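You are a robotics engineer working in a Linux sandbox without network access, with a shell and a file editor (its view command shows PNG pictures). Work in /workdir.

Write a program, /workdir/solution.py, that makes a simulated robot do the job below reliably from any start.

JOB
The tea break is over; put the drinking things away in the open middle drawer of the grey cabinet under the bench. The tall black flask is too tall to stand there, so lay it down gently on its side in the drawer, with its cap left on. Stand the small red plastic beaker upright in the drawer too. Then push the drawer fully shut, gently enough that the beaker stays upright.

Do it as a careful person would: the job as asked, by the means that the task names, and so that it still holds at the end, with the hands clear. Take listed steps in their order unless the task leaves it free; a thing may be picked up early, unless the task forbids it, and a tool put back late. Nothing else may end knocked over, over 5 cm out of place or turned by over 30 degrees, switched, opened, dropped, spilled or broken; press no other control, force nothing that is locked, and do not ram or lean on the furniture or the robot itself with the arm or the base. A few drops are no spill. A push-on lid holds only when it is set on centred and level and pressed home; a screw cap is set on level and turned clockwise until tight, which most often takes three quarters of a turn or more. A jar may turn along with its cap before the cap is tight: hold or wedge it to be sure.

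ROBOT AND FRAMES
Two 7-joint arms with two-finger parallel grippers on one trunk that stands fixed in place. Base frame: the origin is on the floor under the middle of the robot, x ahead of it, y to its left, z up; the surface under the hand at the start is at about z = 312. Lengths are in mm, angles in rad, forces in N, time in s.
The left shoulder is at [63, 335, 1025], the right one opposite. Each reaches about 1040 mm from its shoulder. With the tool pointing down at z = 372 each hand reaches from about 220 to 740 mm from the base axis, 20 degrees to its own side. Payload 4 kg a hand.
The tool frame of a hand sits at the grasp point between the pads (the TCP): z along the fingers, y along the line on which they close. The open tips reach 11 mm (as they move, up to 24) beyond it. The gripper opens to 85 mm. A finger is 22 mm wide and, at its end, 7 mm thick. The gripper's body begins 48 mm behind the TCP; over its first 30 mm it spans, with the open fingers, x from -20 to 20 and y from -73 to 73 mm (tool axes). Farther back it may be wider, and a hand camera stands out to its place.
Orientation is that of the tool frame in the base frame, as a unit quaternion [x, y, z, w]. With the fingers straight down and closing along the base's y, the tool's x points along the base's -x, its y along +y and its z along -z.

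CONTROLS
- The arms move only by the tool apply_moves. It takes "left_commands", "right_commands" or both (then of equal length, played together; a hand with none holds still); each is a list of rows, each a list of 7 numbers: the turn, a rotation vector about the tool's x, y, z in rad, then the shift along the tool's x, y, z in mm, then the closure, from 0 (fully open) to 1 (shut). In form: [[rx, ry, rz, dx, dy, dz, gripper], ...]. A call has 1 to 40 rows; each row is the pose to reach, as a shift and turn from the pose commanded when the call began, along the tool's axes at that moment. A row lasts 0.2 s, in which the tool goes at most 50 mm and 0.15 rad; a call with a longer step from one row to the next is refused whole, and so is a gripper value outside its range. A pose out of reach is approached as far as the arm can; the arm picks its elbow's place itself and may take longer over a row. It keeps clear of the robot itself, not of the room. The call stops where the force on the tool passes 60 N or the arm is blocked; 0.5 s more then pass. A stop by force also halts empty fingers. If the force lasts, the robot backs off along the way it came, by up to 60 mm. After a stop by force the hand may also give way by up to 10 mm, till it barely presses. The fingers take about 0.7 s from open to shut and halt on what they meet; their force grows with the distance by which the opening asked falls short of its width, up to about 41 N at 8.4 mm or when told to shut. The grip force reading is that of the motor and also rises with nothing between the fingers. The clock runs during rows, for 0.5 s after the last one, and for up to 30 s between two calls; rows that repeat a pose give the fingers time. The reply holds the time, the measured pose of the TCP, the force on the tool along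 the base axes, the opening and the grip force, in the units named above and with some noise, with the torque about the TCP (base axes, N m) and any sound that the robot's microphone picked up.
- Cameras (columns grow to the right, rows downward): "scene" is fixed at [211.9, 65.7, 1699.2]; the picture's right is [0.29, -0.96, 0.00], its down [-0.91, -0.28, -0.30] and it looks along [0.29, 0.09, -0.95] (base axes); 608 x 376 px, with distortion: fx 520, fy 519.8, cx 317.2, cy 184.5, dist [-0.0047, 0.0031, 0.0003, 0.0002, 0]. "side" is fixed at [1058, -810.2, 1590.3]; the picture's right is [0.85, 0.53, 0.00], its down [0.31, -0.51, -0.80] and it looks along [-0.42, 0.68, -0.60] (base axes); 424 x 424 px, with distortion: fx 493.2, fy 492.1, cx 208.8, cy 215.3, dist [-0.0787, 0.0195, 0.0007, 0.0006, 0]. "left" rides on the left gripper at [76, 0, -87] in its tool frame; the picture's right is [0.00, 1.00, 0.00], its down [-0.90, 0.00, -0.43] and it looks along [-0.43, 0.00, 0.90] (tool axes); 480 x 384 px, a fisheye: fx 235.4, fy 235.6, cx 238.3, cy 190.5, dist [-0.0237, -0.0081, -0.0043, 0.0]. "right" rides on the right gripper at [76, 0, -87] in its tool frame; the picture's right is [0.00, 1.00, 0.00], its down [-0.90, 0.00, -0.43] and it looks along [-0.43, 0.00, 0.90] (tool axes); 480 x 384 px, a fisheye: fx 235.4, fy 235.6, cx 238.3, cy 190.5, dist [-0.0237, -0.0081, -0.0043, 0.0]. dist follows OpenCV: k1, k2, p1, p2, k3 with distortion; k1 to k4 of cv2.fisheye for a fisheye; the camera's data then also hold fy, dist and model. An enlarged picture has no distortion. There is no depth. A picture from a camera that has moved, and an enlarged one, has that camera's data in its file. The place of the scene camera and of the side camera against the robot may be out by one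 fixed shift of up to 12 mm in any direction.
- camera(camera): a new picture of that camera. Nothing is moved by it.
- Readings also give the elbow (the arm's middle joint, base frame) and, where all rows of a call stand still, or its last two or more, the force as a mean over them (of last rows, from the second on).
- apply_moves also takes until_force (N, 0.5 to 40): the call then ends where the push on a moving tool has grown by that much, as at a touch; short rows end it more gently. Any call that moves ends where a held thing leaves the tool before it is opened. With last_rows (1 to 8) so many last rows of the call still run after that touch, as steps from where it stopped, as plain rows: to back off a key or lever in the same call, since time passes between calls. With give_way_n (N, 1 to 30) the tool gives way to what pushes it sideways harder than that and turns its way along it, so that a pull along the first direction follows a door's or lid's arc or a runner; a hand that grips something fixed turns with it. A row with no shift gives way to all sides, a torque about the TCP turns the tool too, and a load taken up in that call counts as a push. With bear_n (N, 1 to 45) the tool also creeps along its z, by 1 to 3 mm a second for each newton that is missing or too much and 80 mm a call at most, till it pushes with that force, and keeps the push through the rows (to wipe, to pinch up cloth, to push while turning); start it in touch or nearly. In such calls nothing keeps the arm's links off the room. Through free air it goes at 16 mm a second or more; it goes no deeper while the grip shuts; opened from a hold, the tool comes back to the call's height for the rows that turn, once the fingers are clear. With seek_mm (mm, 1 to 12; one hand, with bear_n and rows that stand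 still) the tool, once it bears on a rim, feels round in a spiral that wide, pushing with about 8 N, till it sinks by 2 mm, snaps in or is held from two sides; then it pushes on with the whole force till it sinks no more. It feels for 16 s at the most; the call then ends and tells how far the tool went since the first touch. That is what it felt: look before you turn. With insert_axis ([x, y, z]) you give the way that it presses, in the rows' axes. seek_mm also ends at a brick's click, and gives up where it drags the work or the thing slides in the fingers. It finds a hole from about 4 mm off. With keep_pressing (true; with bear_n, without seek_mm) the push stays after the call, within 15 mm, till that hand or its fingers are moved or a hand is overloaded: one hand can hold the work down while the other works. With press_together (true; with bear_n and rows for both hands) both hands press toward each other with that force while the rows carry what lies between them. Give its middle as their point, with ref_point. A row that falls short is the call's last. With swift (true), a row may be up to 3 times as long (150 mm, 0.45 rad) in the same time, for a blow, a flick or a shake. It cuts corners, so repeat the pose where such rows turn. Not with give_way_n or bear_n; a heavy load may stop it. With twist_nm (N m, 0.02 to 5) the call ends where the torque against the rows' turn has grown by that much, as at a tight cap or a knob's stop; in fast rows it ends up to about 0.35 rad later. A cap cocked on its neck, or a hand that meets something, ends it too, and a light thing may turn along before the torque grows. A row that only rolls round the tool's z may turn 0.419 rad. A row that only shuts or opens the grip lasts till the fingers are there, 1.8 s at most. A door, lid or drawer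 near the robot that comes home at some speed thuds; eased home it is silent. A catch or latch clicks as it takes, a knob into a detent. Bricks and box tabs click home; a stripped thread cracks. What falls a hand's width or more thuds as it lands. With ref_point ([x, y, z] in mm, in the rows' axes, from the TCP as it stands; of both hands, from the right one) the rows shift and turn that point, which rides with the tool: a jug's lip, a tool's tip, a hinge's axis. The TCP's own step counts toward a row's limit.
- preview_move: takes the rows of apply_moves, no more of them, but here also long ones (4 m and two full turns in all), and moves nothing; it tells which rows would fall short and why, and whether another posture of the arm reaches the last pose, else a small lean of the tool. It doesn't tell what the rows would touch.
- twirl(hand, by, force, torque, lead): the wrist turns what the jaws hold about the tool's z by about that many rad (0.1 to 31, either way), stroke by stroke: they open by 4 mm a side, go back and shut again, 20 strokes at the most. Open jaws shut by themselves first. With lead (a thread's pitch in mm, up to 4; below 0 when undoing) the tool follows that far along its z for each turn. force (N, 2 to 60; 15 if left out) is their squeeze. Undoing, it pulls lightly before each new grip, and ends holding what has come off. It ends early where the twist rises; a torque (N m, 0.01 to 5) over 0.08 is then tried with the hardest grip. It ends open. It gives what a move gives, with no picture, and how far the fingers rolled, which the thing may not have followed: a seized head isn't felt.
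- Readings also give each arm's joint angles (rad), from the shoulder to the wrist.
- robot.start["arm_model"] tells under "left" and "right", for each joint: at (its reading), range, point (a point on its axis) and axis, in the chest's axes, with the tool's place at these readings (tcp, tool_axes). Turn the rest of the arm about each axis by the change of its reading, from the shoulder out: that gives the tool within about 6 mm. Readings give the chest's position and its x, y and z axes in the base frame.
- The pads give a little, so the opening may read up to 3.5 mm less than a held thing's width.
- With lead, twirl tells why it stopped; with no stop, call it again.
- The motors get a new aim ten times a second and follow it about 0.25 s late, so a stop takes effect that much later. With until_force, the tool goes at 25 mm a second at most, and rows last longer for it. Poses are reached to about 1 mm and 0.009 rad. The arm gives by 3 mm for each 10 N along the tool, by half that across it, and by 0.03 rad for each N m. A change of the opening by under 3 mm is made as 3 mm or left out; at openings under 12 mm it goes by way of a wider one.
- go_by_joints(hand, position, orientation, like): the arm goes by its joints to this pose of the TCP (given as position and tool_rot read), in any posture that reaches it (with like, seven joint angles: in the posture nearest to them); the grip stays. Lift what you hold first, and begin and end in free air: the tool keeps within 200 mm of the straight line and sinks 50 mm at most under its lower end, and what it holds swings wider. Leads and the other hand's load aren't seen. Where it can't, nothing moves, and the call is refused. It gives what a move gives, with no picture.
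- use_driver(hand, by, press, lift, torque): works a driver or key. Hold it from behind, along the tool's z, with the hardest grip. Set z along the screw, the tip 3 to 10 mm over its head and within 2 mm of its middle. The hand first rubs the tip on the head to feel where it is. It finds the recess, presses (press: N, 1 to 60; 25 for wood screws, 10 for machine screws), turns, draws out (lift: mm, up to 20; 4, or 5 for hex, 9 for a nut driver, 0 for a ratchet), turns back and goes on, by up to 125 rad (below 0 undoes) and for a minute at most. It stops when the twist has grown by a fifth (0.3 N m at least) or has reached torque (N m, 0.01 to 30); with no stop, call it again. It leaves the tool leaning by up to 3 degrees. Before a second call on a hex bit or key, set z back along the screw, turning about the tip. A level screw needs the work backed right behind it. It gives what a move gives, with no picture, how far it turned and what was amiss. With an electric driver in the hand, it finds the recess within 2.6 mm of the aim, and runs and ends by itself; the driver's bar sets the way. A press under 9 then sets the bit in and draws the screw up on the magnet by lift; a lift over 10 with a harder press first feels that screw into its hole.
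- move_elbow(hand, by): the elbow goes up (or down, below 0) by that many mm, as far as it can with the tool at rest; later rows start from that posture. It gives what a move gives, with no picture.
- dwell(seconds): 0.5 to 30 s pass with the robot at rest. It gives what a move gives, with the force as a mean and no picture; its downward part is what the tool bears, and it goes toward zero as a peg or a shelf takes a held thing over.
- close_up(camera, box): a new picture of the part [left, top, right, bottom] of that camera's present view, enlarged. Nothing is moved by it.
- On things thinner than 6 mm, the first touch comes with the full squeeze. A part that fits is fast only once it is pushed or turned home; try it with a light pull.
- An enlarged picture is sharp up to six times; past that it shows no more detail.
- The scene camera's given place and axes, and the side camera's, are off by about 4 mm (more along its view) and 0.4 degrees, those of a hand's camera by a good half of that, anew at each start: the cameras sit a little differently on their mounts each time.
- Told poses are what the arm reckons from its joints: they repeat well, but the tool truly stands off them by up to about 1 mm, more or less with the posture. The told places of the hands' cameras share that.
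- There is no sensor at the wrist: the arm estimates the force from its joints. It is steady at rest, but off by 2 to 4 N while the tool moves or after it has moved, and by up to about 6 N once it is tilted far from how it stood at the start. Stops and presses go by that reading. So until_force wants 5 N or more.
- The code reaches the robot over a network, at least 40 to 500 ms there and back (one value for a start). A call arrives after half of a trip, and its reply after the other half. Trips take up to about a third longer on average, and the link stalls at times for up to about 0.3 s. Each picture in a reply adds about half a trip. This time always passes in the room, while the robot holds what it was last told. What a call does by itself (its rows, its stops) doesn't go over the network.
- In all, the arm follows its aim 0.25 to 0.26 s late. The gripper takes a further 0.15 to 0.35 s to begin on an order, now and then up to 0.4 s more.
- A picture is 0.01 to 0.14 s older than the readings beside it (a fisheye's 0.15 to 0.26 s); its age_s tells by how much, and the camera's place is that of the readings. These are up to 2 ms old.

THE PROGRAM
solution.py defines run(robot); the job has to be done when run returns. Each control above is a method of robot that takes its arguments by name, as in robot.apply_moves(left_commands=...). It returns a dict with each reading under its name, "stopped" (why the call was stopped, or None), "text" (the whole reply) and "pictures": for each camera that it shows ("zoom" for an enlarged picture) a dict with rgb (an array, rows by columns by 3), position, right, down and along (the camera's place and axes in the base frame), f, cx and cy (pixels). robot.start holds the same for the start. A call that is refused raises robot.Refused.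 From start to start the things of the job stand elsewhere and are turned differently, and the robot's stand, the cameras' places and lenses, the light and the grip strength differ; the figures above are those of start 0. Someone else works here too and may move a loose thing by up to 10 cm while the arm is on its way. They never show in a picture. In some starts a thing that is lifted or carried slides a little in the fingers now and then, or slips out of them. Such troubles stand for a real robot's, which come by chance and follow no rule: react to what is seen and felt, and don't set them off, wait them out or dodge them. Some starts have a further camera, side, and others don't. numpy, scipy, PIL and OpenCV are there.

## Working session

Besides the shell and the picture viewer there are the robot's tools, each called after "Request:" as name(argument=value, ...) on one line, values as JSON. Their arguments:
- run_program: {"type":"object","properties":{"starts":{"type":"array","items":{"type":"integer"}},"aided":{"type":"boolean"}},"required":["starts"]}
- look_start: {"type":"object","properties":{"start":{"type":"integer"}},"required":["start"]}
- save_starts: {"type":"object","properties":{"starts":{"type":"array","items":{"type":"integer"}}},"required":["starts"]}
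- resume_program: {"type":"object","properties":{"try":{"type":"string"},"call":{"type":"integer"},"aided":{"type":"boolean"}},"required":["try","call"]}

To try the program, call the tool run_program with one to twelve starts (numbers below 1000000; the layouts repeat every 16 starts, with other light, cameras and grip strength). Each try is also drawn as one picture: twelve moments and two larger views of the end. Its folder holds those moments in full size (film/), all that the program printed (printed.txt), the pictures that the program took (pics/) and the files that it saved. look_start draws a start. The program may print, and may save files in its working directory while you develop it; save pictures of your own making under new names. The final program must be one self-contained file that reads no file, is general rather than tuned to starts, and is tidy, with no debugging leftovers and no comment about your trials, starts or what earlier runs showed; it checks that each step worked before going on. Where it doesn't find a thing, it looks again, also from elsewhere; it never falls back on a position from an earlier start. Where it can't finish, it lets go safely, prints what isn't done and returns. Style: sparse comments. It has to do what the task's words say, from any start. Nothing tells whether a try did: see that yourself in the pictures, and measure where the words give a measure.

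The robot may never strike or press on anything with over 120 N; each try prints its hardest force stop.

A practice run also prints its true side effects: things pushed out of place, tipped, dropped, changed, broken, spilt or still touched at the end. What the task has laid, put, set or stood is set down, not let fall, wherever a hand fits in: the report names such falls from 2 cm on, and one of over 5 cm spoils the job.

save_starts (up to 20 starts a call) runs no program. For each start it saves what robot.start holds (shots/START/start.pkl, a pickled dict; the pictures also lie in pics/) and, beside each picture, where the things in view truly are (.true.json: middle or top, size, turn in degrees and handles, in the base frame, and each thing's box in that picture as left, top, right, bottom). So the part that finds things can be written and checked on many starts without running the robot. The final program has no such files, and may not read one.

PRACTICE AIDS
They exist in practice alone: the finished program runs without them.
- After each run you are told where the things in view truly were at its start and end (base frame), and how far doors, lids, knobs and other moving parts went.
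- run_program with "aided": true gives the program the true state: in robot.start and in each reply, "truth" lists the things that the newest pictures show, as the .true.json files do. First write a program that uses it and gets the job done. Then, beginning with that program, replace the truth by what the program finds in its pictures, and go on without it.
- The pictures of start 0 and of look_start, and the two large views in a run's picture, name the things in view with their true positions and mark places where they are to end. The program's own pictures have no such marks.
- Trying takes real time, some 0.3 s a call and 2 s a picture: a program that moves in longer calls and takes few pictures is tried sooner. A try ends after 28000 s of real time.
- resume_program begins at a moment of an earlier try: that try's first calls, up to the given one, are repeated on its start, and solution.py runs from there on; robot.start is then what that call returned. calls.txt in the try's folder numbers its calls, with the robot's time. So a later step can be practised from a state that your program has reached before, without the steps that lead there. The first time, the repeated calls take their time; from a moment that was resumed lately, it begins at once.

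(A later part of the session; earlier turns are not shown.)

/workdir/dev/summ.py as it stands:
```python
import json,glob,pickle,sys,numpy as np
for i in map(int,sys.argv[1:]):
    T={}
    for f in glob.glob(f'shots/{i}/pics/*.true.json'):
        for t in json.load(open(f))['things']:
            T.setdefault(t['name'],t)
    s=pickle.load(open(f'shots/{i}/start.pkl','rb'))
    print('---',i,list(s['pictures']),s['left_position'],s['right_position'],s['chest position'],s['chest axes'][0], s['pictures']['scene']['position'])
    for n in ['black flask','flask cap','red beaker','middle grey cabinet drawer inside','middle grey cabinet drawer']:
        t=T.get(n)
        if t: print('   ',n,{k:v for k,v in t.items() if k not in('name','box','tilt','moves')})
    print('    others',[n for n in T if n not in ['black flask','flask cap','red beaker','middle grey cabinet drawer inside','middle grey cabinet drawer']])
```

View /workdir/dev/m_scene0.png

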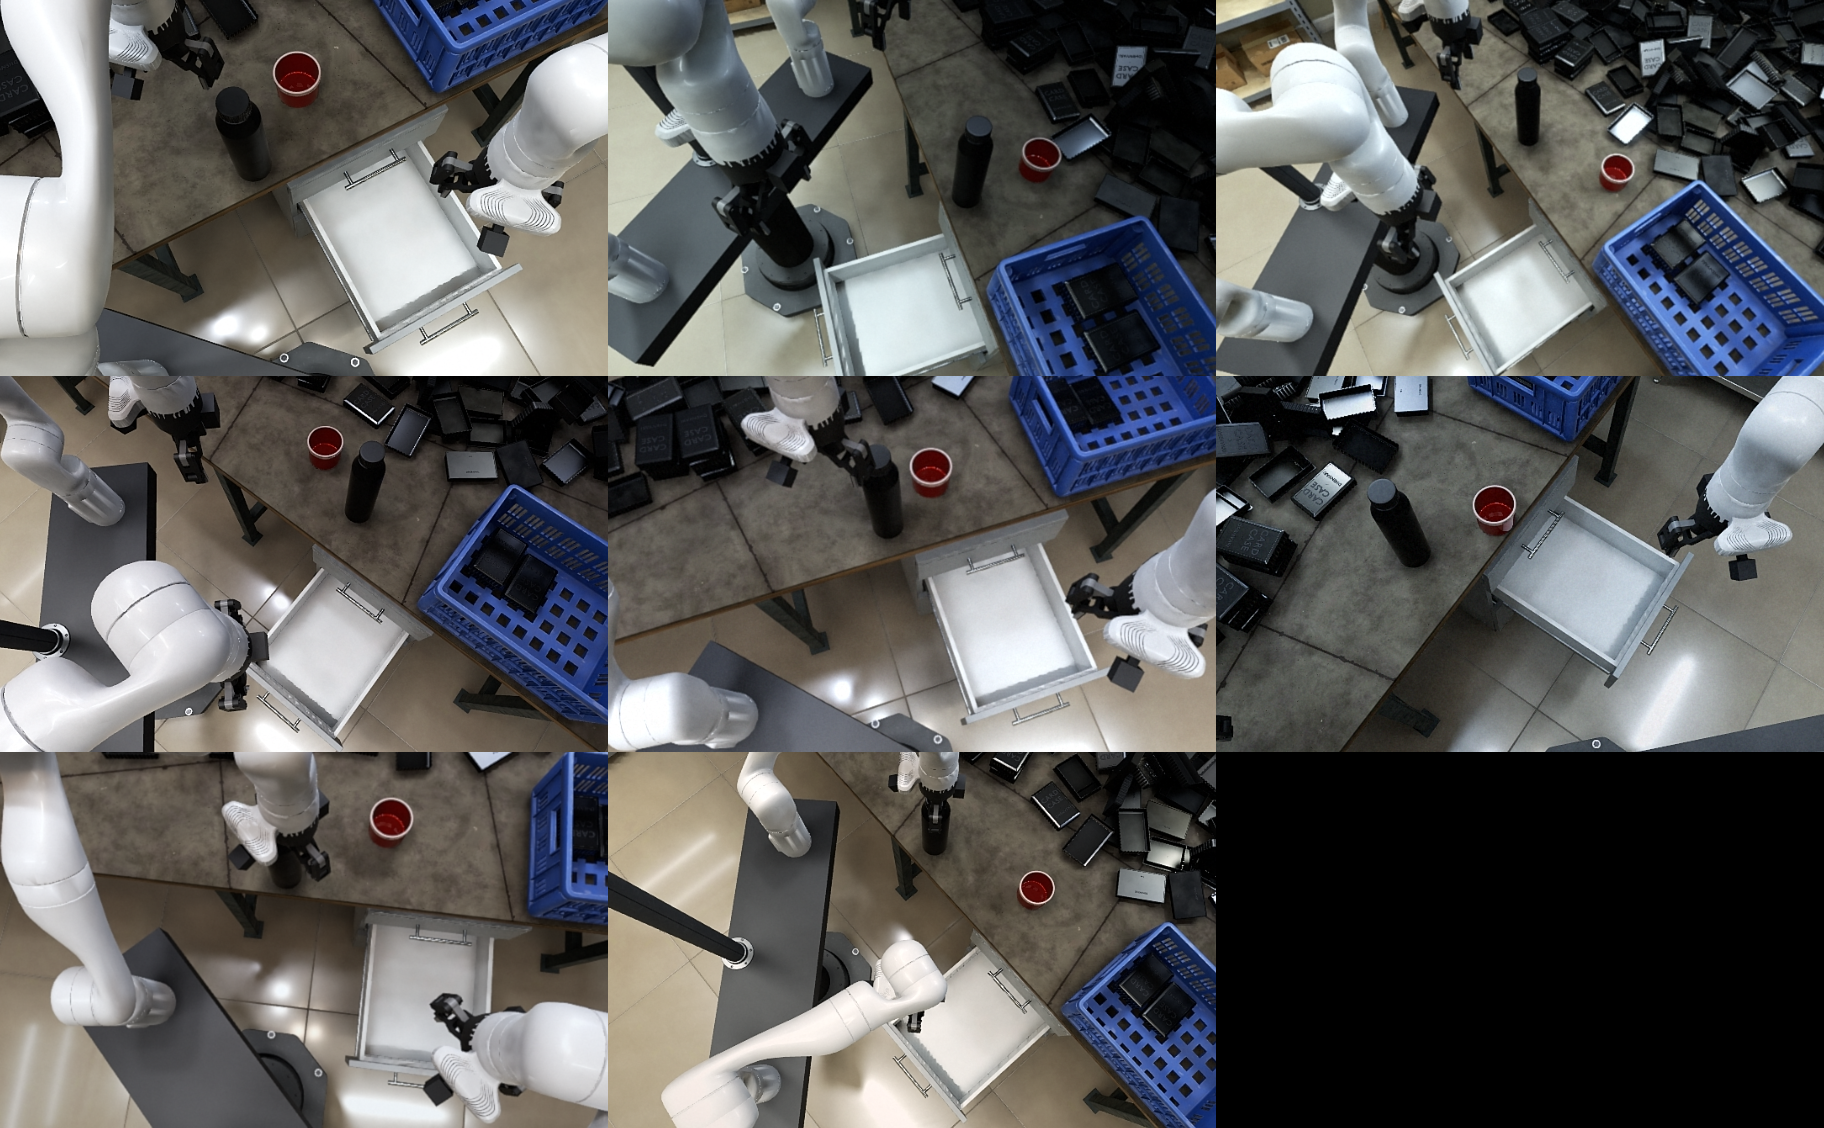

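View /workdir/dev/m_scene1.png

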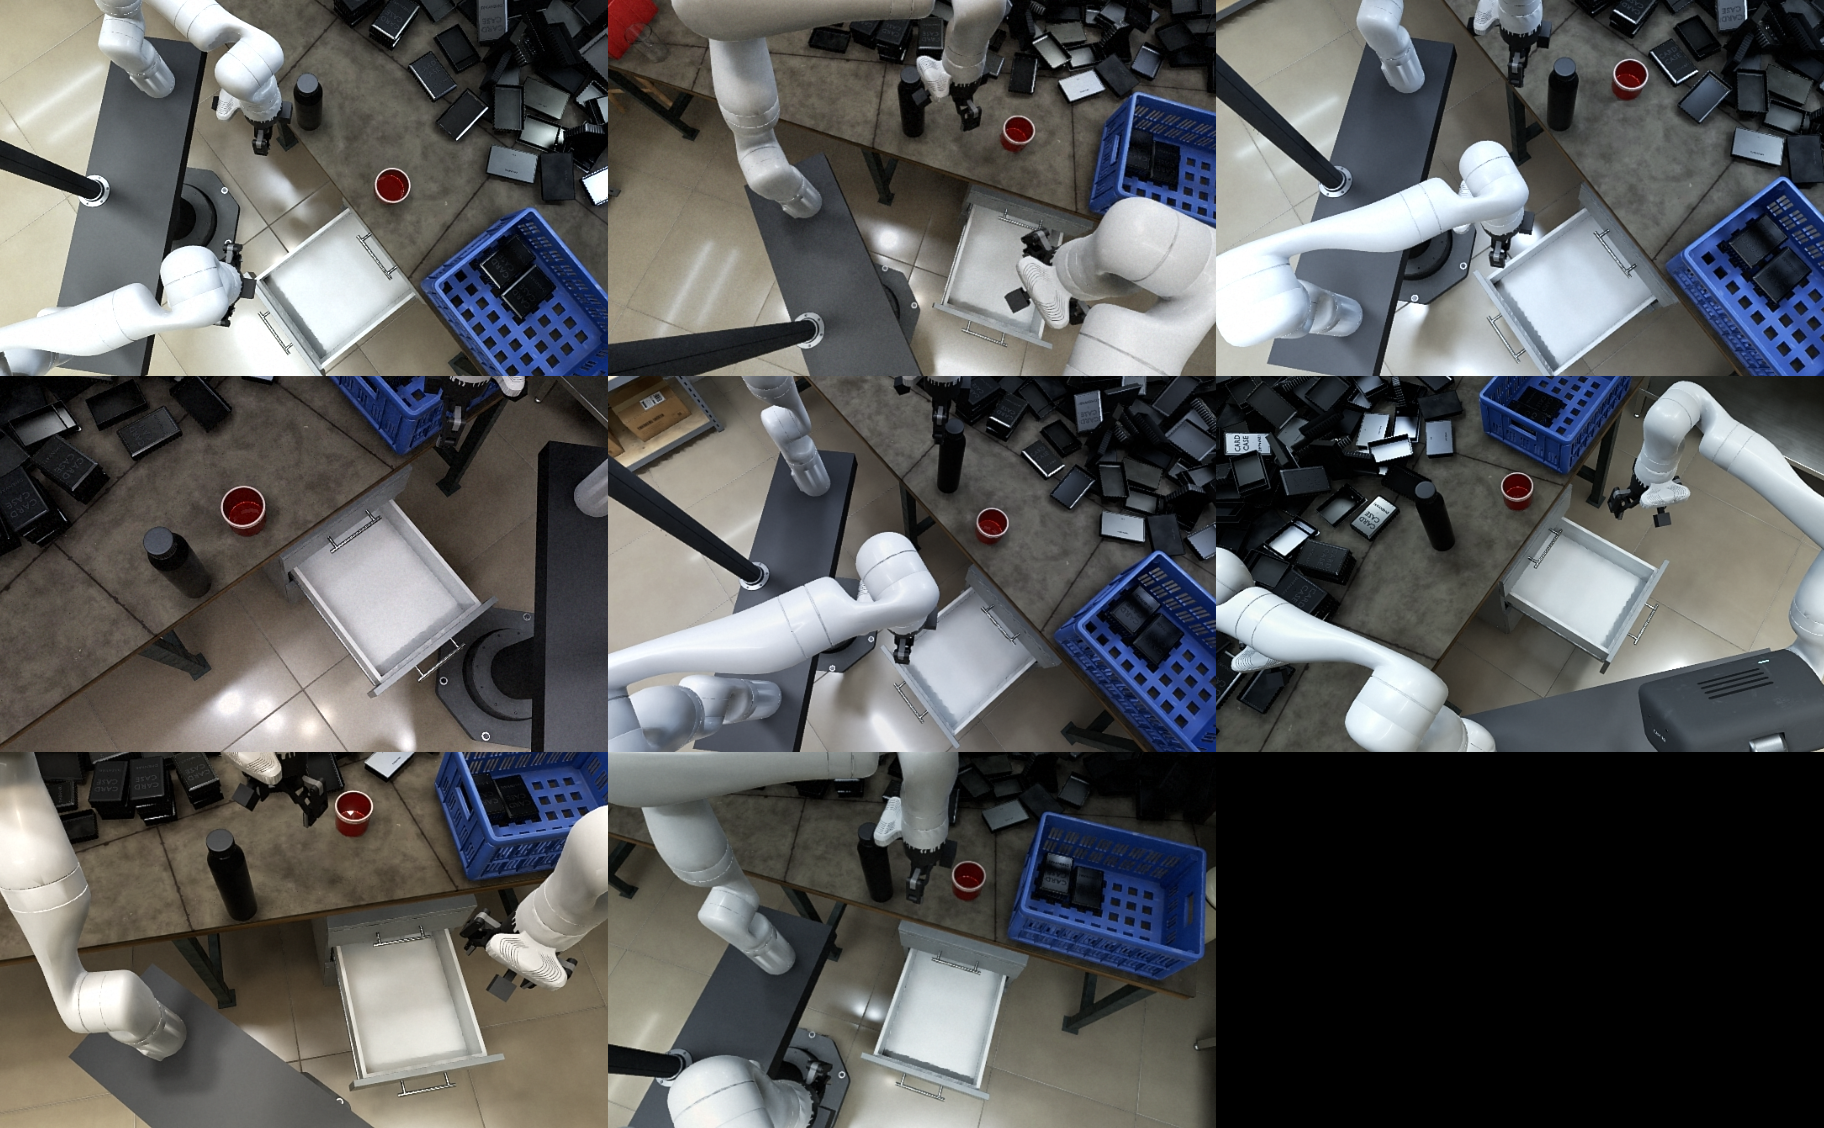

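View /workdir/dev/m_side1.png

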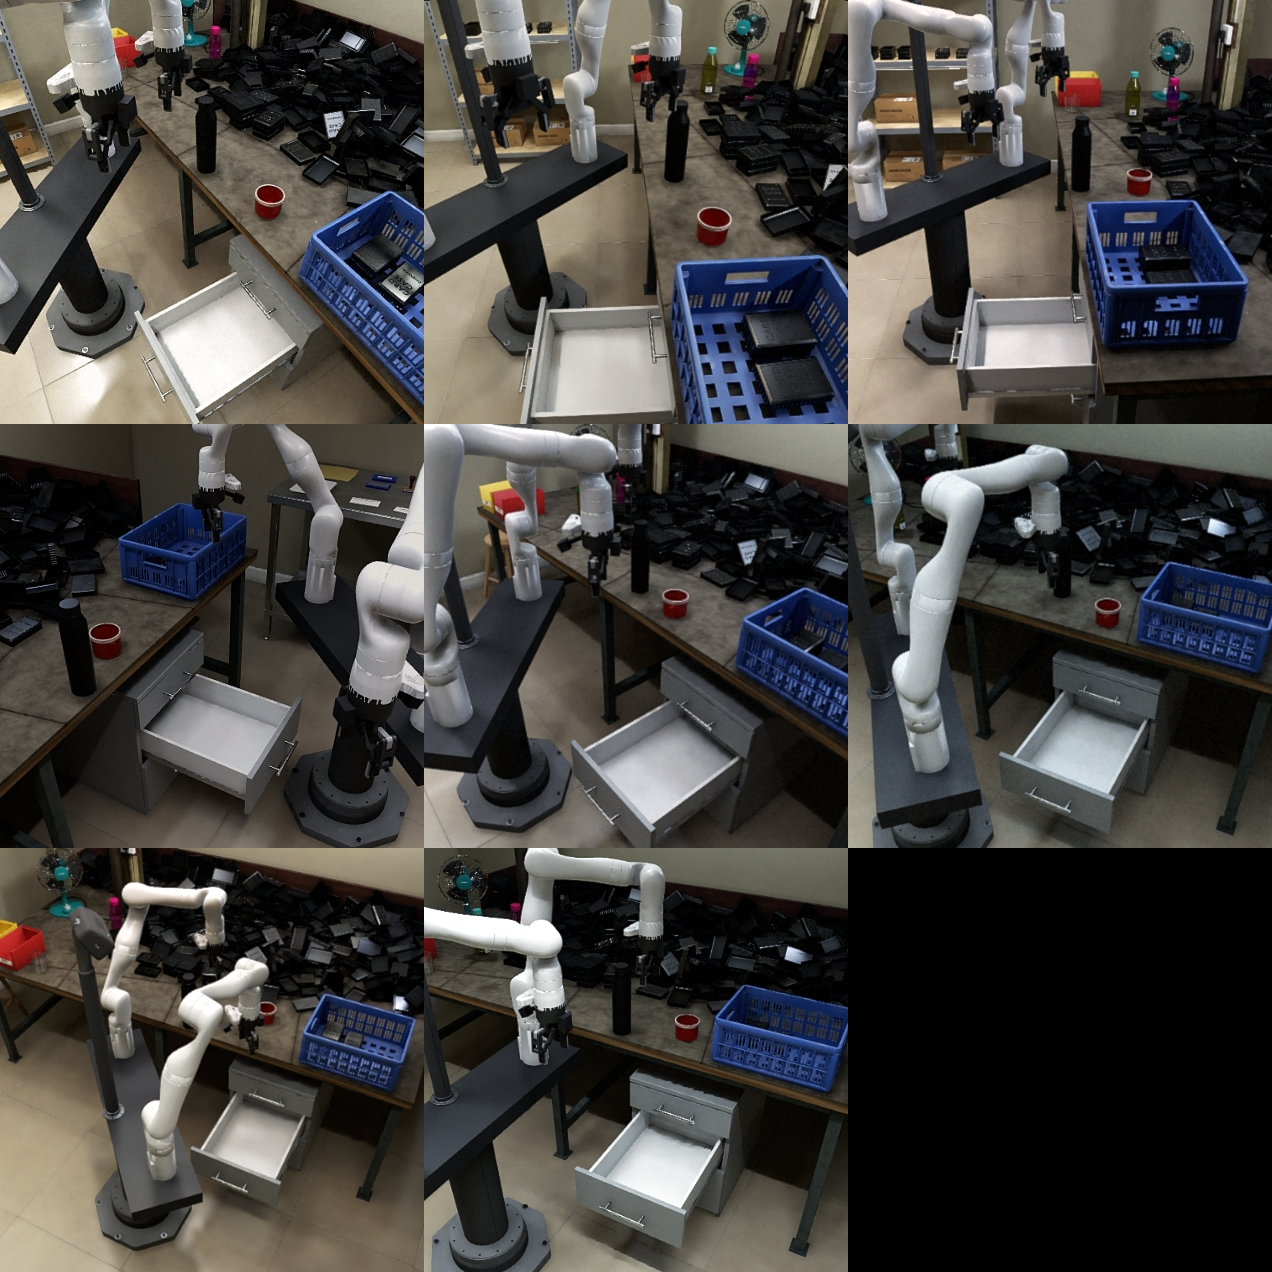

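View /workdir/dev/m_right1.png

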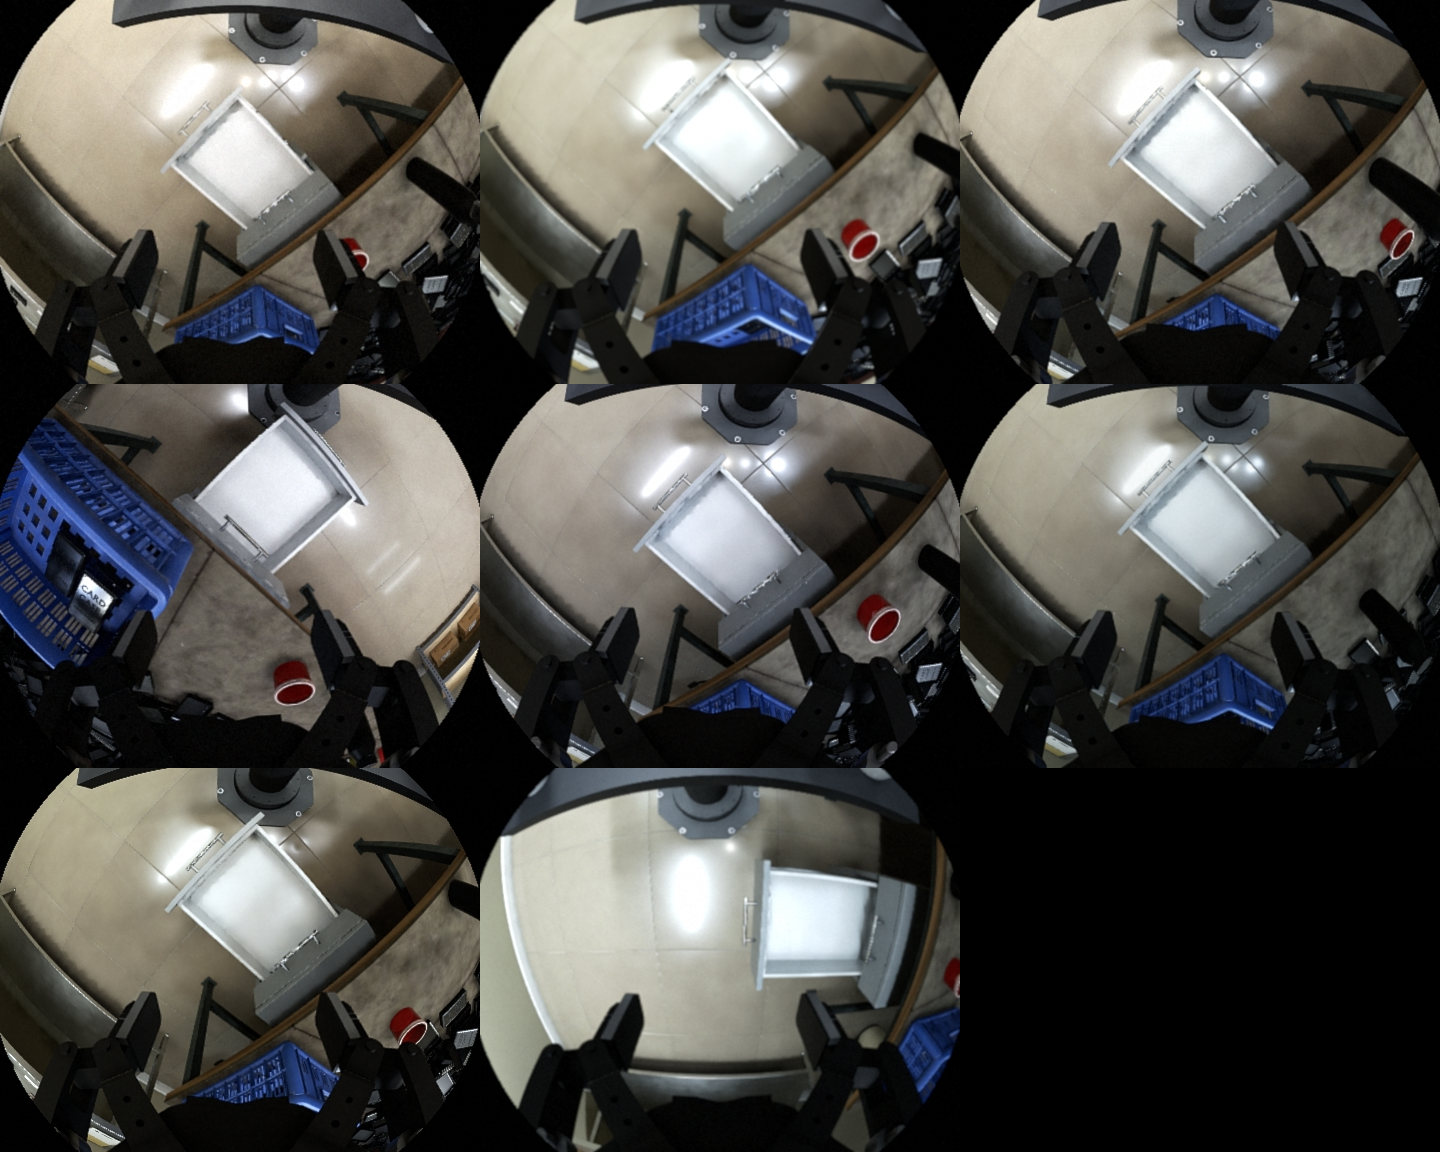

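Request:
save_starts(starts=[16,17,18,19,20,21,22,23,24,25,26,27,28,29,30,31,1000,5003,77771,999999])

```text
shots/16: start.pkl, pics/000_scene.true.json, pics/000_right.true.json, pics/000_left.true.json, pics/000_side.true.json
shots/17: start.pkl, pics/000_scene.true.json, pics/000_right.true.json, pics/000_left.true.json, pics/000_side.true.json
shots/18: start.pkl, pics/000_scene.true.json, pics/000_right.true.json, pics/000_left.true.json, pics/000_side.true.json
shots/19: start.pkl, pics/000_scene.true.json, pics/000_right.true.json, pics/000_left.true.json, pics/000_side.true.json
shots/20: start.pkl, pics/000_scene.true.json, pics/000_right.true.json, pics/000_left.true.json, pics/000_side.true.json
shots/21: start.pkl, pics/000_scene.true.json, pics/000_right.true.json, pics/000_left.true.json, pics/000_side.true.json
shots/22: start.pkl, pics/000_scene.true.json, pics/000_right.true.json, pics/000_left.true.json, pics/000_side.true.json
shots/23: start.pkl, pics/000_scene.true.json, pics/000_right.true.json, pics/000_left.true.json, pics/000_side.true.json
shots/24: start.pkl, pics/000_scene.true.json, pics/000_right.true.json, pics/000_left.true.json, pics/000_side.true.json
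shots/25: start.pkl, pics/000_scene.true.json, pics/000_right.true.json, pics/000_left.true.json, pics/000_side.true.json
shots/26: start.pkl, pics/000_scene.true.json, pics/000_right.true.json, pics/000_left.true.json, pics/000_side.true.json
shots/27: start.pkl, pics/000_scene.true.json, pics/000_right.true.json, pics/000_left.true.json, pics/000_side.true.json
shots/28: start.pkl, pics/000_scene.true.json, pics/000_right.true.json, pics/000_left.true.json, pics/000_side.true.json
shots/29: start.pkl, pics/000_scene.true.json, pics/000_right.true.json, pics/000_left.true.json, pics/000_side.true.json
shots/30: start.pkl, pics/000_scene.true.json, pics/000_right.true.json, pics/000_left.true.json, pics/000_side.true.json
shots/31: start.pkl, pics/000_scene.true.json, pics/000_right.true.json, pics/000_left.true.json, pics/000_side.true.json
shots/1000: start.pkl, pics/000_scene.true.json, pics/000_right.true.json, pics/000_left.true.json, pics/000_side.true.json
shots/5003: start.pkl, pics/000_scene.true.json, pics/000_right.true.json, pics/000_left.true.json, pics/000_side.true.json
shots/77771: start.pkl, pics/000_scene.true.json, pics/000_right.true.json, pics/000_left.true.json, pics/000_side.true.json
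shots/999999: start.pkl, pics/000_scene.true.json, pics/000_right.true.json, pics/000_left.true.json, pics/000_side.true.json
```

```bash
cd /workdir; python3 dev/summ.py 16 17 27 31 1000 5003 77771 999999 | cut -c1-220; for i in $(seq 16 31); do python3 dev/summ.py $i | head -1 | cut -c1-200; done
```

```text
--- 16 ['scene', 'right', 'left', 'side'] [443.6, 314.6, 1102.8] [372.2, -55.1, 1150.0] [-0.1, -0.2, 1024.9] [1.0, 0.0004, 0.0] [ 448.6  -91.1 1724.2]
    black flask {'centre': [491.0, 274.0, 911.0], 'size': [69.0, 69.0, 263.0], 'yaw': -171.0, 'foot_top_z': [780.0, 1043.0]}
    flask cap {'centre': [491.0, 274.0, 1035.0], 'size': [48.0, 48.0, 22.0], 'yaw': -171.0, 'foot_top_z': [1024.0, 1046.0]}
    red beaker {'centre': [667.0, 242.0, 814.0], 'size': [86.0, 84.0, 68.0], 'yaw': 37.0, 'foot_top_z': [780.0, 848.0]}
    middle grey cabinet drawer inside {'top': [568.0, -26.0, 312.0], 'size': [331.0, 466.0], 'yaw': -45.0}
    middle grey cabinet drawer {'centre': [522.0, -71.0, 348.0], 'handles': [[355.0, -239.0, 368.0]], 'axis': [-0.71, -0.71, 0.0], 'now': 400.0, 'shut_open': [0.0, 455.0]}
    others []
--- 17 ['scene', 'right', 'left', 'side'] [478.8, 256.9, 1068.5] [444.9, -114.1, 1113.9] [-0.1, 0.1, 1024.8] [1.0, 0.0004, 0.0] [ 347.5   93.9 2030.7]
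    black flask {'centre': [605.0, 166.0, 911.0], 'size': [69.0, 69.0, 263.0], 'yaw': 78.0, 'foot_top_z': [780.0, 1043.0]}
    flask cap {'centre': [605.0, 166.0, 1035.0], 'size': [48.0, 48.0, 22.0], 'yaw': 78.0, 'foot_top_z': [1024.0, 1046.0]}
    red beaker {'centre': [726.0, 314.0, 814.0], 'size': [86.0, 84.0, 68.0], 'yaw': -155.0, 'foot_top_z': [780.0, 848.0]}
    middle grey cabinet drawer inside {'top': [568.0, -26.0, 312.0], 'size': [331.0, 466.0], 'yaw': -45.0}
    middle grey cabinet drawer {'centre': [522.0, -71.0, 348.0], 'handles': [[355.0, -239.0, 368.0]], 'axis': [-0.71, -0.71, 0.0], 'now': 400.0, 'shut_open': [0.0, 455.0]}
    others []
--- 27 ['scene', 'right', 'left', 'side'] [450.8, 89.7, 1068.5] [397.6, -230.7, 1115.8] [-0.0, -0.1, 1024.8] [1.0, 0.0, 0.0] [ 440.2   10.4 1741.3]
    black flask {'centre': [897.0, 1.0, 911.0], 'size': [69.0, 69.0, 263.0], 'yaw': -29.0, 'foot_top_z': [780.0, 1043.0]}
    red beaker {'centre': [817.0, -154.0, 814.0], 'size': [86.0, 84.0, 68.0], 'yaw': -83.0, 'foot_top_z': [780.0, 848.0]}
    middle grey cabinet drawer inside {'top': [504.0, -179.0, 312.0], 'size': [331.0, 466.0], 'yaw': -135.0}
    middle grey cabinet drawer {'centre': [459.0, -133.0, 348.0], 'handles': [[291.0, 34.0, 368.0]], 'axis': [-0.71, 0.71, 0.0], 'now': 400.0, 'shut_open': [0.0, 455.0]}
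    others []
--- 31 ['scene', 'right', 'left', 'side'] [403.3, 524.3, 1128.7] [373.0, 48.8, 1075.2] [-0.1, 0.2, 1024.8] [1.0, 0.0, 0.0] [ 466.4  257.8 1748.1]
    black flask {'centre': [268.0, 587.0, 911.0], 'size': [69.0, 69.0, 263.0], 'yaw': 83.0, 'foot_top_z': [780.0, 1043.0]}
    flask cap {'centre': [268.0, 587.0, 1035.0], 'size': [48.0, 48.0, 22.0], 'yaw': 83.0, 'foot_top_z': [1024.0, 1046.0]}
    red beaker {'centre': [492.0, 671.0, 814.0], 'size': [86.0, 84.0, 68.0], 'yaw': -47.0, 'foot_top_z': [780.0, 848.0]}
    middle grey cabinet drawer inside {'top': [520.0, 433.0, 312.0], 'size': [331.0, 466.0], 'yaw': 0.0}
    middle grey cabinet drawer {'centre': [520.0, 369.0, 348.0], 'handles': [[520.0, 132.0, 368.0]], 'axis': [0.0, -1.0, 0.0], 'now': 400.0, 'shut_open': [0.0, 455.0]}
    others []
--- 1000 ['scene', 'right', 'left', 'side'] [415.4, 196.9, 1079.9] [429.0, -166.0, 1059.8] [-0.1, 0.1, 1024.8] [1.0, 0.0004, 0.0] [ 576.  -135.4 1781.6]
    black flask {'centre': [499.0, 270.0, 911.0], 'size': [69.0, 69.0, 263.0], 'yaw': 30.0, 'foot_top_z': [780.0, 1043.0]}
    flask cap {'centre': [499.0, 270.0, 1035.0], 'size': [48.0, 48.0, 22.0], 'yaw': 30.0, 'foot_top_z': [1024.0, 1046.0]}
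    red beaker {'centre': [735.0, 106.0, 814.0], 'size': [86.0, 84.0, 68.0], 'yaw': -15.0, 'foot_top_z': [780.0, 848.0]}
    middle grey cabinet drawer inside {'top': [674.0, -132.0, 312.0], 'size': [331.0, 466.0], 'yaw': -45.0}
    middle grey cabinet drawer {'centre': [629.0, -177.0, 348.0], 'handles': [[461.0, -345.0, 368.0]], 'axis': [-0.71, -0.71, 0.0], 'now': 400.0, 'shut_open': [0.0, 455.0]}
    others []
--- 5003 ['scene', 'right', 'left', 'side'] [455.8, 65.1, 1110.7] [490.4, -390.6, 1059.0] [-0.0, -0.1, 1024.8] [1.0, 0.0002, 0.0] [ 208.4  -54.2 1680.9]
    black flask {'centre': [897.0, 1.0, 911.0], 'size': [69.0, 69.0, 263.0], 'yaw': -29.0, 'foot_top_z': [780.0, 1043.0]}
    red beaker {'centre': [817.0, -154.0, 814.0], 'size': [86.0, 84.0, 68.0], 'yaw': -83.0, 'foot_top_z': [780.0, 848.0]}
    middle grey cabinet drawer inside {'top': [504.0, -179.0, 312.0], 'size': [331.0, 466.0], 'yaw': -135.0}
    middle grey cabinet drawer {'centre': [459.0, -133.0, 348.0], 'handles': [[291.0, 34.0, 368.0]], 'axis': [-0.71, 0.71, 0.0], 'now': 400.0, 'shut_open': [0.0, 455.0]}
    others ['ribbed case lid', 'finished case crate', 'card case']
--- 77771 ['scene', 'right', 'left', 'side'] [452.3, 82.5, 1086.1] [384.3, -252.8, 1140.4] [0.1, 0.0, 1025.0] [1.0, 0.0002, 0.0] [ 702.8   75.7 1739.3]
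    black flask {'centre': [897.0, 1.0, 911.0], 'size': [69.0, 69.0, 263.0], 'yaw': -29.0, 'foot_top_z': [780.0, 1043.0]}
    red beaker {'centre': [817.0, -154.0, 814.0], 'size': [86.0, 84.0, 68.0], 'yaw': -83.0, 'foot_top_z': [780.0, 848.0]}
    middle grey cabinet drawer inside {'top': [504.0, -179.0, 312.0], 'size': [331.0, 466.0], 'yaw': -135.0}
    middle grey cabinet drawer {'centre': [459.0, -133.0, 348.0], 'handles': [[291.0, 34.0, 368.0]], 'axis': [-0.71, 0.71, 0.0], 'now': 400.0, 'shut_open': [0.0, 455.0]}
    others []
--- 999999 ['scene', 'right', 'left', 'side'] [409.9, 572.5, 1094.8] [454.8, 71.3, 1094.8] [-0.1, -0.1, 1024.9] [1.0, 0.0, 0.0] [ 530.8  286.8 1738.2]
    black flask {'centre': [268.0, 587.0, 911.0], 'size': [69.0, 69.0, 263.0], 'yaw': 83.0, 'foot_top_z': [780.0, 1043.0]}
    flask cap {'centre': [268.0, 587.0, 1035.0], 'size': [48.0, 48.0, 22.0], 'yaw': 83.0, 'foot_top_z': [1024.0, 1046.0]}
    red beaker {'centre': [492.0, 671.0, 814.0], 'size': [86.0, 84.0, 68.0], 'yaw': -47.0, 'foot_top_z': [780.0, 848.0]}
    middle grey cabinet drawer inside {'top': [520.0, 433.0, 312.0], 'size': [331.0, 466.0], 'yaw': 0.0}
    middle grey cabinet drawer {'centre': [520.0, 369.0, 348.0], 'handles': [[520.0, 132.0, 368.0]], 'axis': [0.0, -1.0, 0.0], 'now': 400.0, 'shut_open': [0.0, 455.0]}
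    others ['ribbed case lid', 'card case']
--- 16 ['scene', 'right', 'left', 'side'] [443.6, 314.6, 1102.8] [372.2, -55.1, 1150.0] [-0.1, -0.2, 1024.9] [1.0, 0.0004, 0.0] [ 448.6  -91.1 1724.2]
--- 17 ['scene', 'right', 'left', 'side'] [478.8, 256.9, 1068.5] [444.9, -114.1, 1113.9] [-0.1, 0.1, 1024.8] [1.0, 0.0004, 0.0] [ 347.5   93.9 2030.7]
--- 18 ['scene', 'right', 'left', 'side'] [460.5, 288.5, 1049.3] [450.5, -90.4, 1078.2] [0.1, -0.1, 1024.7] [1.0, 0.0, 0.0] [ 500.3 -171.3 1704.5]
--- 19 ['scene', 'right', 'left', 'side'] [378.5, 260.1, 1136.4] [449.2, -96.2, 1051.5] [-0.1, 0.2, 1024.6] [1.0, 0.0, 0.0] [ 218.6   12.8 2020.6]
--- 20 ['scene', 'right', 'left', 'side'] [478.1, 257.8, 1044.4] [443.0, -123.5, 1059.1] [-0.0, 0.1, 1025.0] [1.0, 0.0004, 0.0] [ 286.9   52.3 1715.5]
--- 21 ['scene', 'right', 'left', 'side'] [370.5, 687.6, 1042.9] [512.6, -181.2, 1048.0] [0.1, 0.1, 1024.8] [1.0, 0.0, 0.0] [ 140.8   26.2 1777.5]
--- 22 ['scene', 'right', 'left', 'side'] [449.7, 305.4, 1099.1] [453.4, -73.4, 1104.2] [0.0, -0.1, 1024.8] [1.0, 0.0, 0.0] [ 111.8   45.9 1685.7]
--- 23 ['scene', 'right', 'left', 'side'] [494.8, 224.3, 1045.8] [448.7, -100.8, 1069.3] [-0.2, 0.2, 1024.7] [1.0, 0.0004, 0.0] [ 281.9   46.3 1763.5]
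--- 24 ['scene', 'right', 'left', 'side'] [478.8, 256.5, 1081.3] [437.7, -141.5, 1099.4] [0.1, 0.2, 1024.8] [1.0, 0.0, 0.0] [  87.1  -22.2 1701.7]
--- 25 ['scene', 'right', 'left', 'side'] [408.9, 209.8, 1088.3] [450.1, -94.5, 1078.9] [0.0, -0.0, 1024.6] [1.0, 0.0, 0.0] [ 150.2  -41.4 1723.4]
--- 26 ['scene', 'right', 'left', 'side'] [409.4, 208.6, 1145.4] [444.4, -118.0, 1098.7] [-0.0, -0.0, 1024.8] [1.0, 0.0004, 0.0] [ 625.5 -393.6 2011.8]
--- 27 ['scene', 'right', 'left', 'side'] [450.8, 89.7, 1068.5] [397.6, -230.7, 1115.8] [-0.0, -0.1, 1024.8] [1.0, 0.0, 0.0] [ 440.2   10.4 1741.3]
--- 28 ['scene', 'right', 'left', 'side'] [522.8, 346.4, 1045.8] [439.9, -133.7, 1093.7] [0.0, 0.0, 1024.8] [1.0, 0.0, 0.0] [ 550.5 -272.8 1746.4]
--- 29 ['scene', 'right', 'left', 'side'] [290.2, 591.1, 1096.8] [443.4, -122.3, 1069.7] [0.0, -0.2, 1024.9] [1.0, 0.0004, 0.0] [ 224.6  -27.9 2136.9]
--- 30 ['scene', 'right', 'left', 'side'] [395.1, 234.4, 1139.3] [442.3, -124.3, 1110.9] [-0.2, 0.1, 1024.8] [1.0, 0.0004, 0.0] [ 139.1  -13.4 1696. ]
--- 31 ['scene', 'right', 'left', 'side'] [403.3, 524.3, 1128.7] [373.0, 48.8, 1075.2] [-0.1, 0.2, 1024.8] [1.0, 0.0, 0.0] [ 466.4  257.8 1748.1]
```

```bash
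cd /workdir; cat > solution.py <<'E'
import numpy as np, pickle
from scipy.spatial.transform import Rotation as Rot
def run(robot):
    out=[]
    print([a for a in dir(robot) if not a.startswith('_')])
    for cam,box in [('side',[130,200,330,400]),('side',[190,100,310,220]),('scene',[280,120,500,340]),('scene',[200,40,350,190])]:
        r=robot.close_up(camera=cam,box=box)
        print(r['text'], r.keys(), {k:{a:(b if a!='rgb' else b.shape) for a,b in v.items()} for k,v in r['pictures'].items()})
        out.append(r)
    r=robot.apply_moves(right_commands=[[0,0,0,0,0,20*(i+1),0] for i in range(10)])
    print(r['text'], r.keys(), list(r['pictures']))
    out.append(r)
    r=robot.preview_move(right_commands=[[0,0,0,0,0,500,0],[0,0,0,-400,0,500,0]])
    print(r)
    r=robot.camera(camera='right')
    print(r['text'], r.keys(), list(r['pictures']))
    out.append(r)
    r=robot.close_up(camera='right',box=[100,20,400,300])
    print(r['text'], r.keys(), {k:{a:(b if a!='rgb' else b.shape) for a,b in v.items()} for k,v in r['pictures'].items()})
    out.append(r)
    r=robot.move_elbow(hand='right',by=-50)
    print(r['text'])
    r=robot.dwell(seconds=0.5)
    print(r['text'])
    pickle.dump(out,open('out.pkl','wb'))
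E
```

```text
(no output)
```

Request:
run_program(starts=[13], aided=true)

```text
start 13: the program ran to its end; ended at 7 s after 10 calls; force stops 0; side effects: none; picture: runs/003_start13/film.png
truly, at the start (base frame, mm): black flask middle [636.0, 327.0, 911.0], turned -56.0 degrees; middle grey cabinet drawer inside top [603.0, -62.0, 312.0], turned -45.0 degrees; red beaker middle [726.0, 95.0, 814.0], turned -132.0 degrees; middle grey cabinet drawer middle [558.0, -107.0, 348.0], slid to 400.0 (shut 0.0, open 455.0); ribbed case lid middle [520.0, 687.0, 869.0], turned 45.0 degrees; card case middle [520.0, 687.0, 866.0], turned 45.0 degrees; ribbed case lid middle [518.0, 690.0, 844.0], turned 49.0 degrees; ribbed case lid middle [471.0, 778.0, 844.0], turned 37.0 degrees; card case middle [518.0, 690.0, 841.0], turned 49.0 degrees; ribbed case lid middle [521.0, 690.0, 819.0], turned 45.0 degrees; ribbed case lid middle [474.0, 778.0, 819.0], turned 39.0 degrees; ribbed case lid middle [334.0, 806.0, 791.0], turned -39.0 degrees; card case middle [521.0, 690.0, 816.0], turned 45.0 degrees; ribbed case lid middle [521.0, 689.0, 794.0], turned 48.0 degrees; ribbed case lid middle [474.0, 780.0, 794.0], turned 38.0 degrees; card case middle [521.0, 689.0, 791.0], turned 48.0 degrees
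truly, at the end (base frame, mm): black flask middle [636.0, 327.0, 911.0], turned -56.0 degrees; middle grey cabinet drawer inside top [603.0, -62.0, 312.0], turned -45.0 degrees; red beaker middle [726.0, 95.0, 814.0], turned -132.0 degrees; middle grey cabinet drawer middle [558.0, -107.0, 348.0], slid to 400.0 (shut 0.0, open 455.0); ribbed case lid middle [520.0, 687.0, 869.0], turned 45.0 degrees; card case middle [520.0, 687.0, 866.0], turned 45.0 degrees; ribbed case lid middle [518.0, 690.0, 844.0], turned 49.0 degrees; ribbed case lid middle [471.0, 778.0, 844.0], turned 37.0 degrees; card case middle [518.0, 690.0, 841.0], turned 49.0 degrees; ribbed case lid middle [521.0, 690.0, 819.0], turned 45.0 degrees; ribbed case lid middle [474.0, 778.0, 819.0], turned 39.0 degrees; ribbed case lid middle [334.0, 806.0, 791.0], turned -39.0 degrees; card case middle [521.0, 690.0, 816.0], turned 45.0 degrees; ribbed case lid middle [521.0, 689.0, 794.0], turned 48.0 degrees; ribbed case lid middle [474.0, 780.0, 794.0], turned 38.0 degrees; ribbed case lid middle [621.0, 635.0, 844.0], turned 63.0 degrees
truly, parts that move: middle grey cabinet drawer slides from 0 (shut) to 455 (open) mm: 400 at the start, 400 to 400 on the way, 400 at the end
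25.0, 80.0, 22.0], 'yaw': 45.0, 'tilt': 0, 'foot_top_z': [805.0, 827.0]}, {'name': 'ribbed case lid', 'centre': [521.0, 689.0, 794.0], 'size': [125.0, 80.0, 22.0], 'yaw': 48.0, 'tilt': 0, 'foot_top_z': [783.0, 805.0]}, {'name': 'ribbed case lid', 'centre': [474.0, 780.0, 794.0], 'size': [125.0, 80.0, 22.0], 'yaw': 38.0, 'tilt': 0, 'foot_top_z': [783.0, 805.0]}, {'name': 'card case', 'centre': [521.0, 689.0, 791.0], 'size': [125.0, 80.0, 22.0], 'yaw': 48.0, 'tilt': 0, 'foot_top_z': [780.0, 802.0]}], 'pictures': {}}
taken dict_keys(['stopped', 'text', 'taken', 'truth', 'pictures']) ['right']
0.98 times; it has an f, cx and cy of its own dict_keys(['stopped', 'text', '0.98 times; it has an f, cx and cy of its own', 'truth', 'pictures']) {'zoom': {'position': array([ 367.7, -122. ,  999.4]), 'right': array([5.e-04, 1.e+00, 4.e-04]), 'down': array([ 9.025e-01, -6.000e-04,  4.308e-01]), 'along': array([ 4.308e-01,  1.000e-04, -9.025e-01]), 'f': 230.8, 'cx': 209.1, 'cy': 309.0, 'age_s': 0.207, 'rgb': (480, 480, 3)}}
clock: 5.8
left_position: [289.2, 591.2, 1127.5]
left_tool_rot: [0.0, 1.0, 0.001, 0.0]
left_wrist_force: [-0.4, 0.4, 0.0]
left_torque: [-0.07, -0.01, 0.01]
left_width: 85.2
left_finger_force: 0.1
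left_joint angles: [-0.876, 0.079, -0.024, 1.515, 0.003, 1.546, -2.29]
left_elbow: [77.1, 359.0, 1444.1]
right_position: [444.2, -121.3, 913.3]
right_tool_rot: [0.001, 1.0, 0.0, 0.001]
right_wrist_force: [0.1, 0.3, -1.0]
right_torque: [0.18, -0.08, -0.09]
right_width: 85.2
right_finger_force: 0.0
right_joint angles: [-0.161, 0.696, -1.07, 1.721, 0.67, 1.138, 2.028]
right_elbow: [320.9, -380.8, 1351.2]
chest position: [-0.1, -0.0, 1024.8]
chest axes: [[1.0, 0.0, 0.0], [0.0, 1.0, 0.0], [0.0, 0.0, 1.0]]
clock: 6.9
left_position: [289.2, 591.2, 1127.6]
left_tool_rot: [0.0, 1.0, 0.001, 0.0]
left_wrist_force: [-0.3, 0.1, -0.1]
left_mean force: [-0.14, 0.09, 0.01]
left_torque: [-0.04, 0.0, 0.0]
left_width: 85.2
left_finger_force: 0.1
left_joint angles: [-0.876, 0.079, -0.024, 1.515, 0.003, 1.546, -2.29]
left_elbow: [77.1, 359.0, 1444.1]
right_position: [444.0, -120.9, 913.3]
right_tool_rot: [0.0, 1.0, 0.0, 0.001]
right_wrist_force: [0.1, 0.1, -1.2]
right_mean force: [0.25, 0.15, -1.21]
right_torque: [0.21, -0.08, -0.08]
right_width: 85.2
right_finger_force: 0.0
right_joint angles: [-0.159, 0.696, -1.068, 1.721, 0.67, 1.138, 2.03]
right_elbow: [320.9, -380.8, 1351.2]
chest position: [-0.1, -0.0, 1024.8]
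chest axes: [[1.0, 0.0, 0.0], [0.0, 1.0, 0.0], [0.0, 0.0, 1.0]]
```

```bash
cd /workdir; ls -R runs/003_start13; cat runs/003_start13/calls.txt; cut -c1-700 runs/003_start13/printed.txt | head -50
```

```text
runs/003_start13:
calls.txt
film
film.png
out.pkl
pics
printed.txt
solution.py

runs/003_start13/film:
00_0s.png
01_0s.png
02_0s.png
03_6s.png
04_6s.png
05_6s.png
06_6s.png
07_6s.png
08_6s.png
09_7s.png
10_7s.png
11_7s.png

runs/003_start13/pics:
000_left.json
000_left.png
000_right.json
000_right.png
000_scene.json
000_scene.png
000_side.json
000_side.png
001_zoom.json
001_zoom.png
002_zoom.json
002_zoom.png
003_zoom.json
003_zoom.png
004_zoom.json
004_zoom.png
007_right.json
007_right.png
008_zoom.json
008_zoom.png
1 0.1 s close_up
2 0.3 s close_up
3 0.4 s close_up
4 0.6 s close_up
5 3.3 s apply_moves
6 3.5 s preview_move
7 3.6 s camera
8 3.8 s close_up
9 5.8 s move_elbow
10 6.9 s dwell
['Refused', 'start']
2.09 times; it has an f, cx and cy of its own dict_keys(['stopped', 'text', '2.09 times; it has an f, cx and cy of its own', 'truth', 'pictures']) {'zoom': {'position': array([   90.9, -1329.9,  1770.4]), 'right': array([ 0.952, -0.306,  0.   ]), 'down': array([-0.1752, -0.545 , -0.8199]), 'along': array([ 0.2509,  0.7806, -0.5725]), 'f': 1095.3, 'cx': 166.9, 'cy': 32.0, 'age_s': 0.098, 'rgb': (424, 424, 3)}}
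3.50 times; it has an f, cx and cy of its own dict_keys(['stopped', 'text', '3.50 times; it has an f, cx and cy of its own', 'truth', 'pictures']) {'zoom': {'position': array([   90.9, -1329.9,  1770.4]), 'right': array([ 0.952, -0.306,  0.   ]), 'down': array([-0.1752, -0.545 , -0.8199]), 'along': array([ 0.2509,  0.7806, -0.5725]), 'f': 1834.3, 'cx': 66.8, 'cy': 407.4, 'age_s': 0.059, 'rgb': (424, 424, 3)}}
1.71 times; it has an f, cx and cy of its own dict_keys(['stopped', 'text', '1.71 times; it has an f, cx and cy of its own', 'truth', 'pictures']) {'zoom': {'position': array([ -50.6,  220.5, 2074.4]), 'right': array([-0.2134, -0.977 ,  0.    ]), 'down': array([-0.8896,  0.1943, -0.4135]), 'along': array([ 0.4039, -0.0882, -0.9105]), 'f': 891.7, 'cx': 179.0, 'cy': 110.6, 'age_s': 0.047, 'rgb': (378, 608, 3)}}
2.52 times; it has an f, cx and cy of its own dict_keys(['stopped', 'text', '2.52 times; it has an f, cx and cy of its own', 'truth', 'pictures']) {'zoom': {'position': array([ -50.6,  220.5, 2074.4]), 'right': array([-0.2134, -0.977 ,  0.    ]), 'down': array([-0.8896,  0.1943, -0.4135]), 'along': array([ 0.4039, -0.0882, -0.9105]), 'f': 1307.8, 'cx': 410.1, 'cy': 363.7, 'age_s': 0.104, 'rgb': (378, 608, 3)}}
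clock: 3.3
left_position: [289.2, 591.2, 1127.6]
left_tool_rot: [0.0, 1.0, 0.001, 0.0]
left_wrist_force: [-0.1, 0.0, 0.1]
left_torque: [-0.02, 0.02, 0.0]
left_width: 85.2
left_finger_force: 0.0
left_joint angles: [-0.876, 0.079, -0.024, 1.515, 0.003, 1.546, -2.29]
left_elbow: [77.1, 359.0, 1444.1]
right_position: [444.1, -121.1, 913.4]
right_tool_rot: [0.0, 1.0, 0.0, 0.0]
right_wrist_force: [-0.5, 0.8, 0.6]
right_torque: [-0.17, 0.02, 0.06]
right_width: 85.2
right_finger_force: 0.2
right_joint angles: [0.154, 0.499, -0.499, 1.73, 0.279, 0.983, 2.384]
right_elbow: [257.1, -305.9, 1396.0]
right joints allow a turn about the tool's z of: [6.283, -1.396]
chest position: [-0.1, -0.0, 1024.8]
chest axes: [[1.0, 0.0, 0.0], [0.0, 1.0, 0.0], [0.0, 0.0, 1.0]] dict_keys(['stopped', 'text', 'clock', 'left_position', 'left_tool_rot', 'left_wrist_force', 'left_torque', 'left_width', 'left_finger_force', 'left_joint angles', 'left_elbow', 'right_position', 'right_tool_rot', 'right_wrist_force', 'right_torque', 'right_width', 'right_finger_force', 'right_joint angles', 'right_elbow', "right joints allow a turn about the tool's z of", 'chest position', 'chest axes', 'truth', 'pictures']) []
{'stopped': None, 'text': 'right hand would fall short: row 2 (row 2: joint 4 at its end (1 is at the shoulder); short by 146.0 mm and 0.0 rad; no clear posture reaches the last pose from here)', 'right hand would fall short': 'row 2 (row 2: joint 4 at its end (1 is at the shoulder); short by 146.0 mm and 0.0 rad; no clear posture reaches the last pose from here)', 'truth': [{'name': 'black flask', 'centre': [636.0, 327.0, 911.0], 'size': [69.0, 69.0, 263.0], 'yaw': -56.0, 'tilt': 0, 'foot_top_z': [780.0, 1043.0]}, {'name': 'middle grey cabinet drawer inside', 'top': [603.0, -62.0, 312.0], 'size': [331.0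, 466.0], 'yaw': -45.0}, {'name': 'red beaker', 'centre': [726.0, 95.0, 814.0], 'size': [
taken dict_keys(['stopped', 'text', 'taken', 'truth', 'pictures']) ['right']
0.98 times; it has an f, cx and cy of its own dict_keys(['stopped', 'text', '0.98 times; it has an f, cx and cy of its own', 'truth', 'pictures']) {'zoom': {'position': array([ 367.7, -122. ,  999.4]), 'right': array([5.e-04, 1.e+00, 4.e-04]), 'down': array([ 9.025e-01, -6.000e-04,  4.308e-01]), 'along': array([ 4.308e-01,  1.000e-04, -9.025e-01]), 'f': 230.8, 'cx': 209.1, 'cy': 309.0, 'age_s': 0.207, 'rgb': (480, 480, 3)}}
clock: 5.8
left_position: [289.2, 591.2, 1127.5]
left_tool_rot: [0.0, 1.0, 0.001, 0.0]
left_wrist_force: [-0.4, 0.4, 0.0]
left_torque: [-0.07, -0.01, 0.01]
left_width: 85.2
left_finger_force: 0.1
left_joint angles: [-0.876, 0.079, -0.024, 1.515, 0.003, 1.546, -2.29]
left_elbow: [77.1, 359.0, 1444.1]
right_position: [444.2, -121.3, 913.3]
right_tool_rot: [0.001, 1.0, 0.0, 0.001]
right_wrist_force: [0.1, 0.3, -1.0]
right_torque: [0.18, -0.08, -0.09]
right_width: 85.2
right_finger_force: 0.0
right_joint angles: [-0.161, 0.696, -1.07, 1.721, 0.67, 1.138, 2.028]
right_elbow: [320.9, -380.8, 1351.2]
chest position: [-0.1, -0.0, 1024.8]
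chest axes: [[1.0, 0.0, 0.0], [0.0, 1.0, 0.0], [0.0, 0.0, 1.0]]
clock: 6.9
left_position: [289.2, 591.2, 1127.6]
left_tool_rot: [0.0, 1.0, 0.001, 0.0]
```

```bash
cd /workdir; cat > dev/mont.py <<'E'
import sys
from PIL import Image
out=sys.argv[1]; n=int(sys.argv[2]); fs=sys.argv[3:]
ims=[Image.open(f).convert('RGB') for f in fs]
w=max(i.width for i in ims); h=max(i.height for i in ims)
m=Image.new('RGB',(w*n,h*((len(ims)+n-1)//n)))
for k,i in enumerate(ims): m.paste(i,((k%n)*w,(k//n)*h))
m.save(out)
E
python3 dev/mont.py dev/m.png 3 runs/003_start13/pics/00[1-8]_*.png
```

```text
(no output)
```

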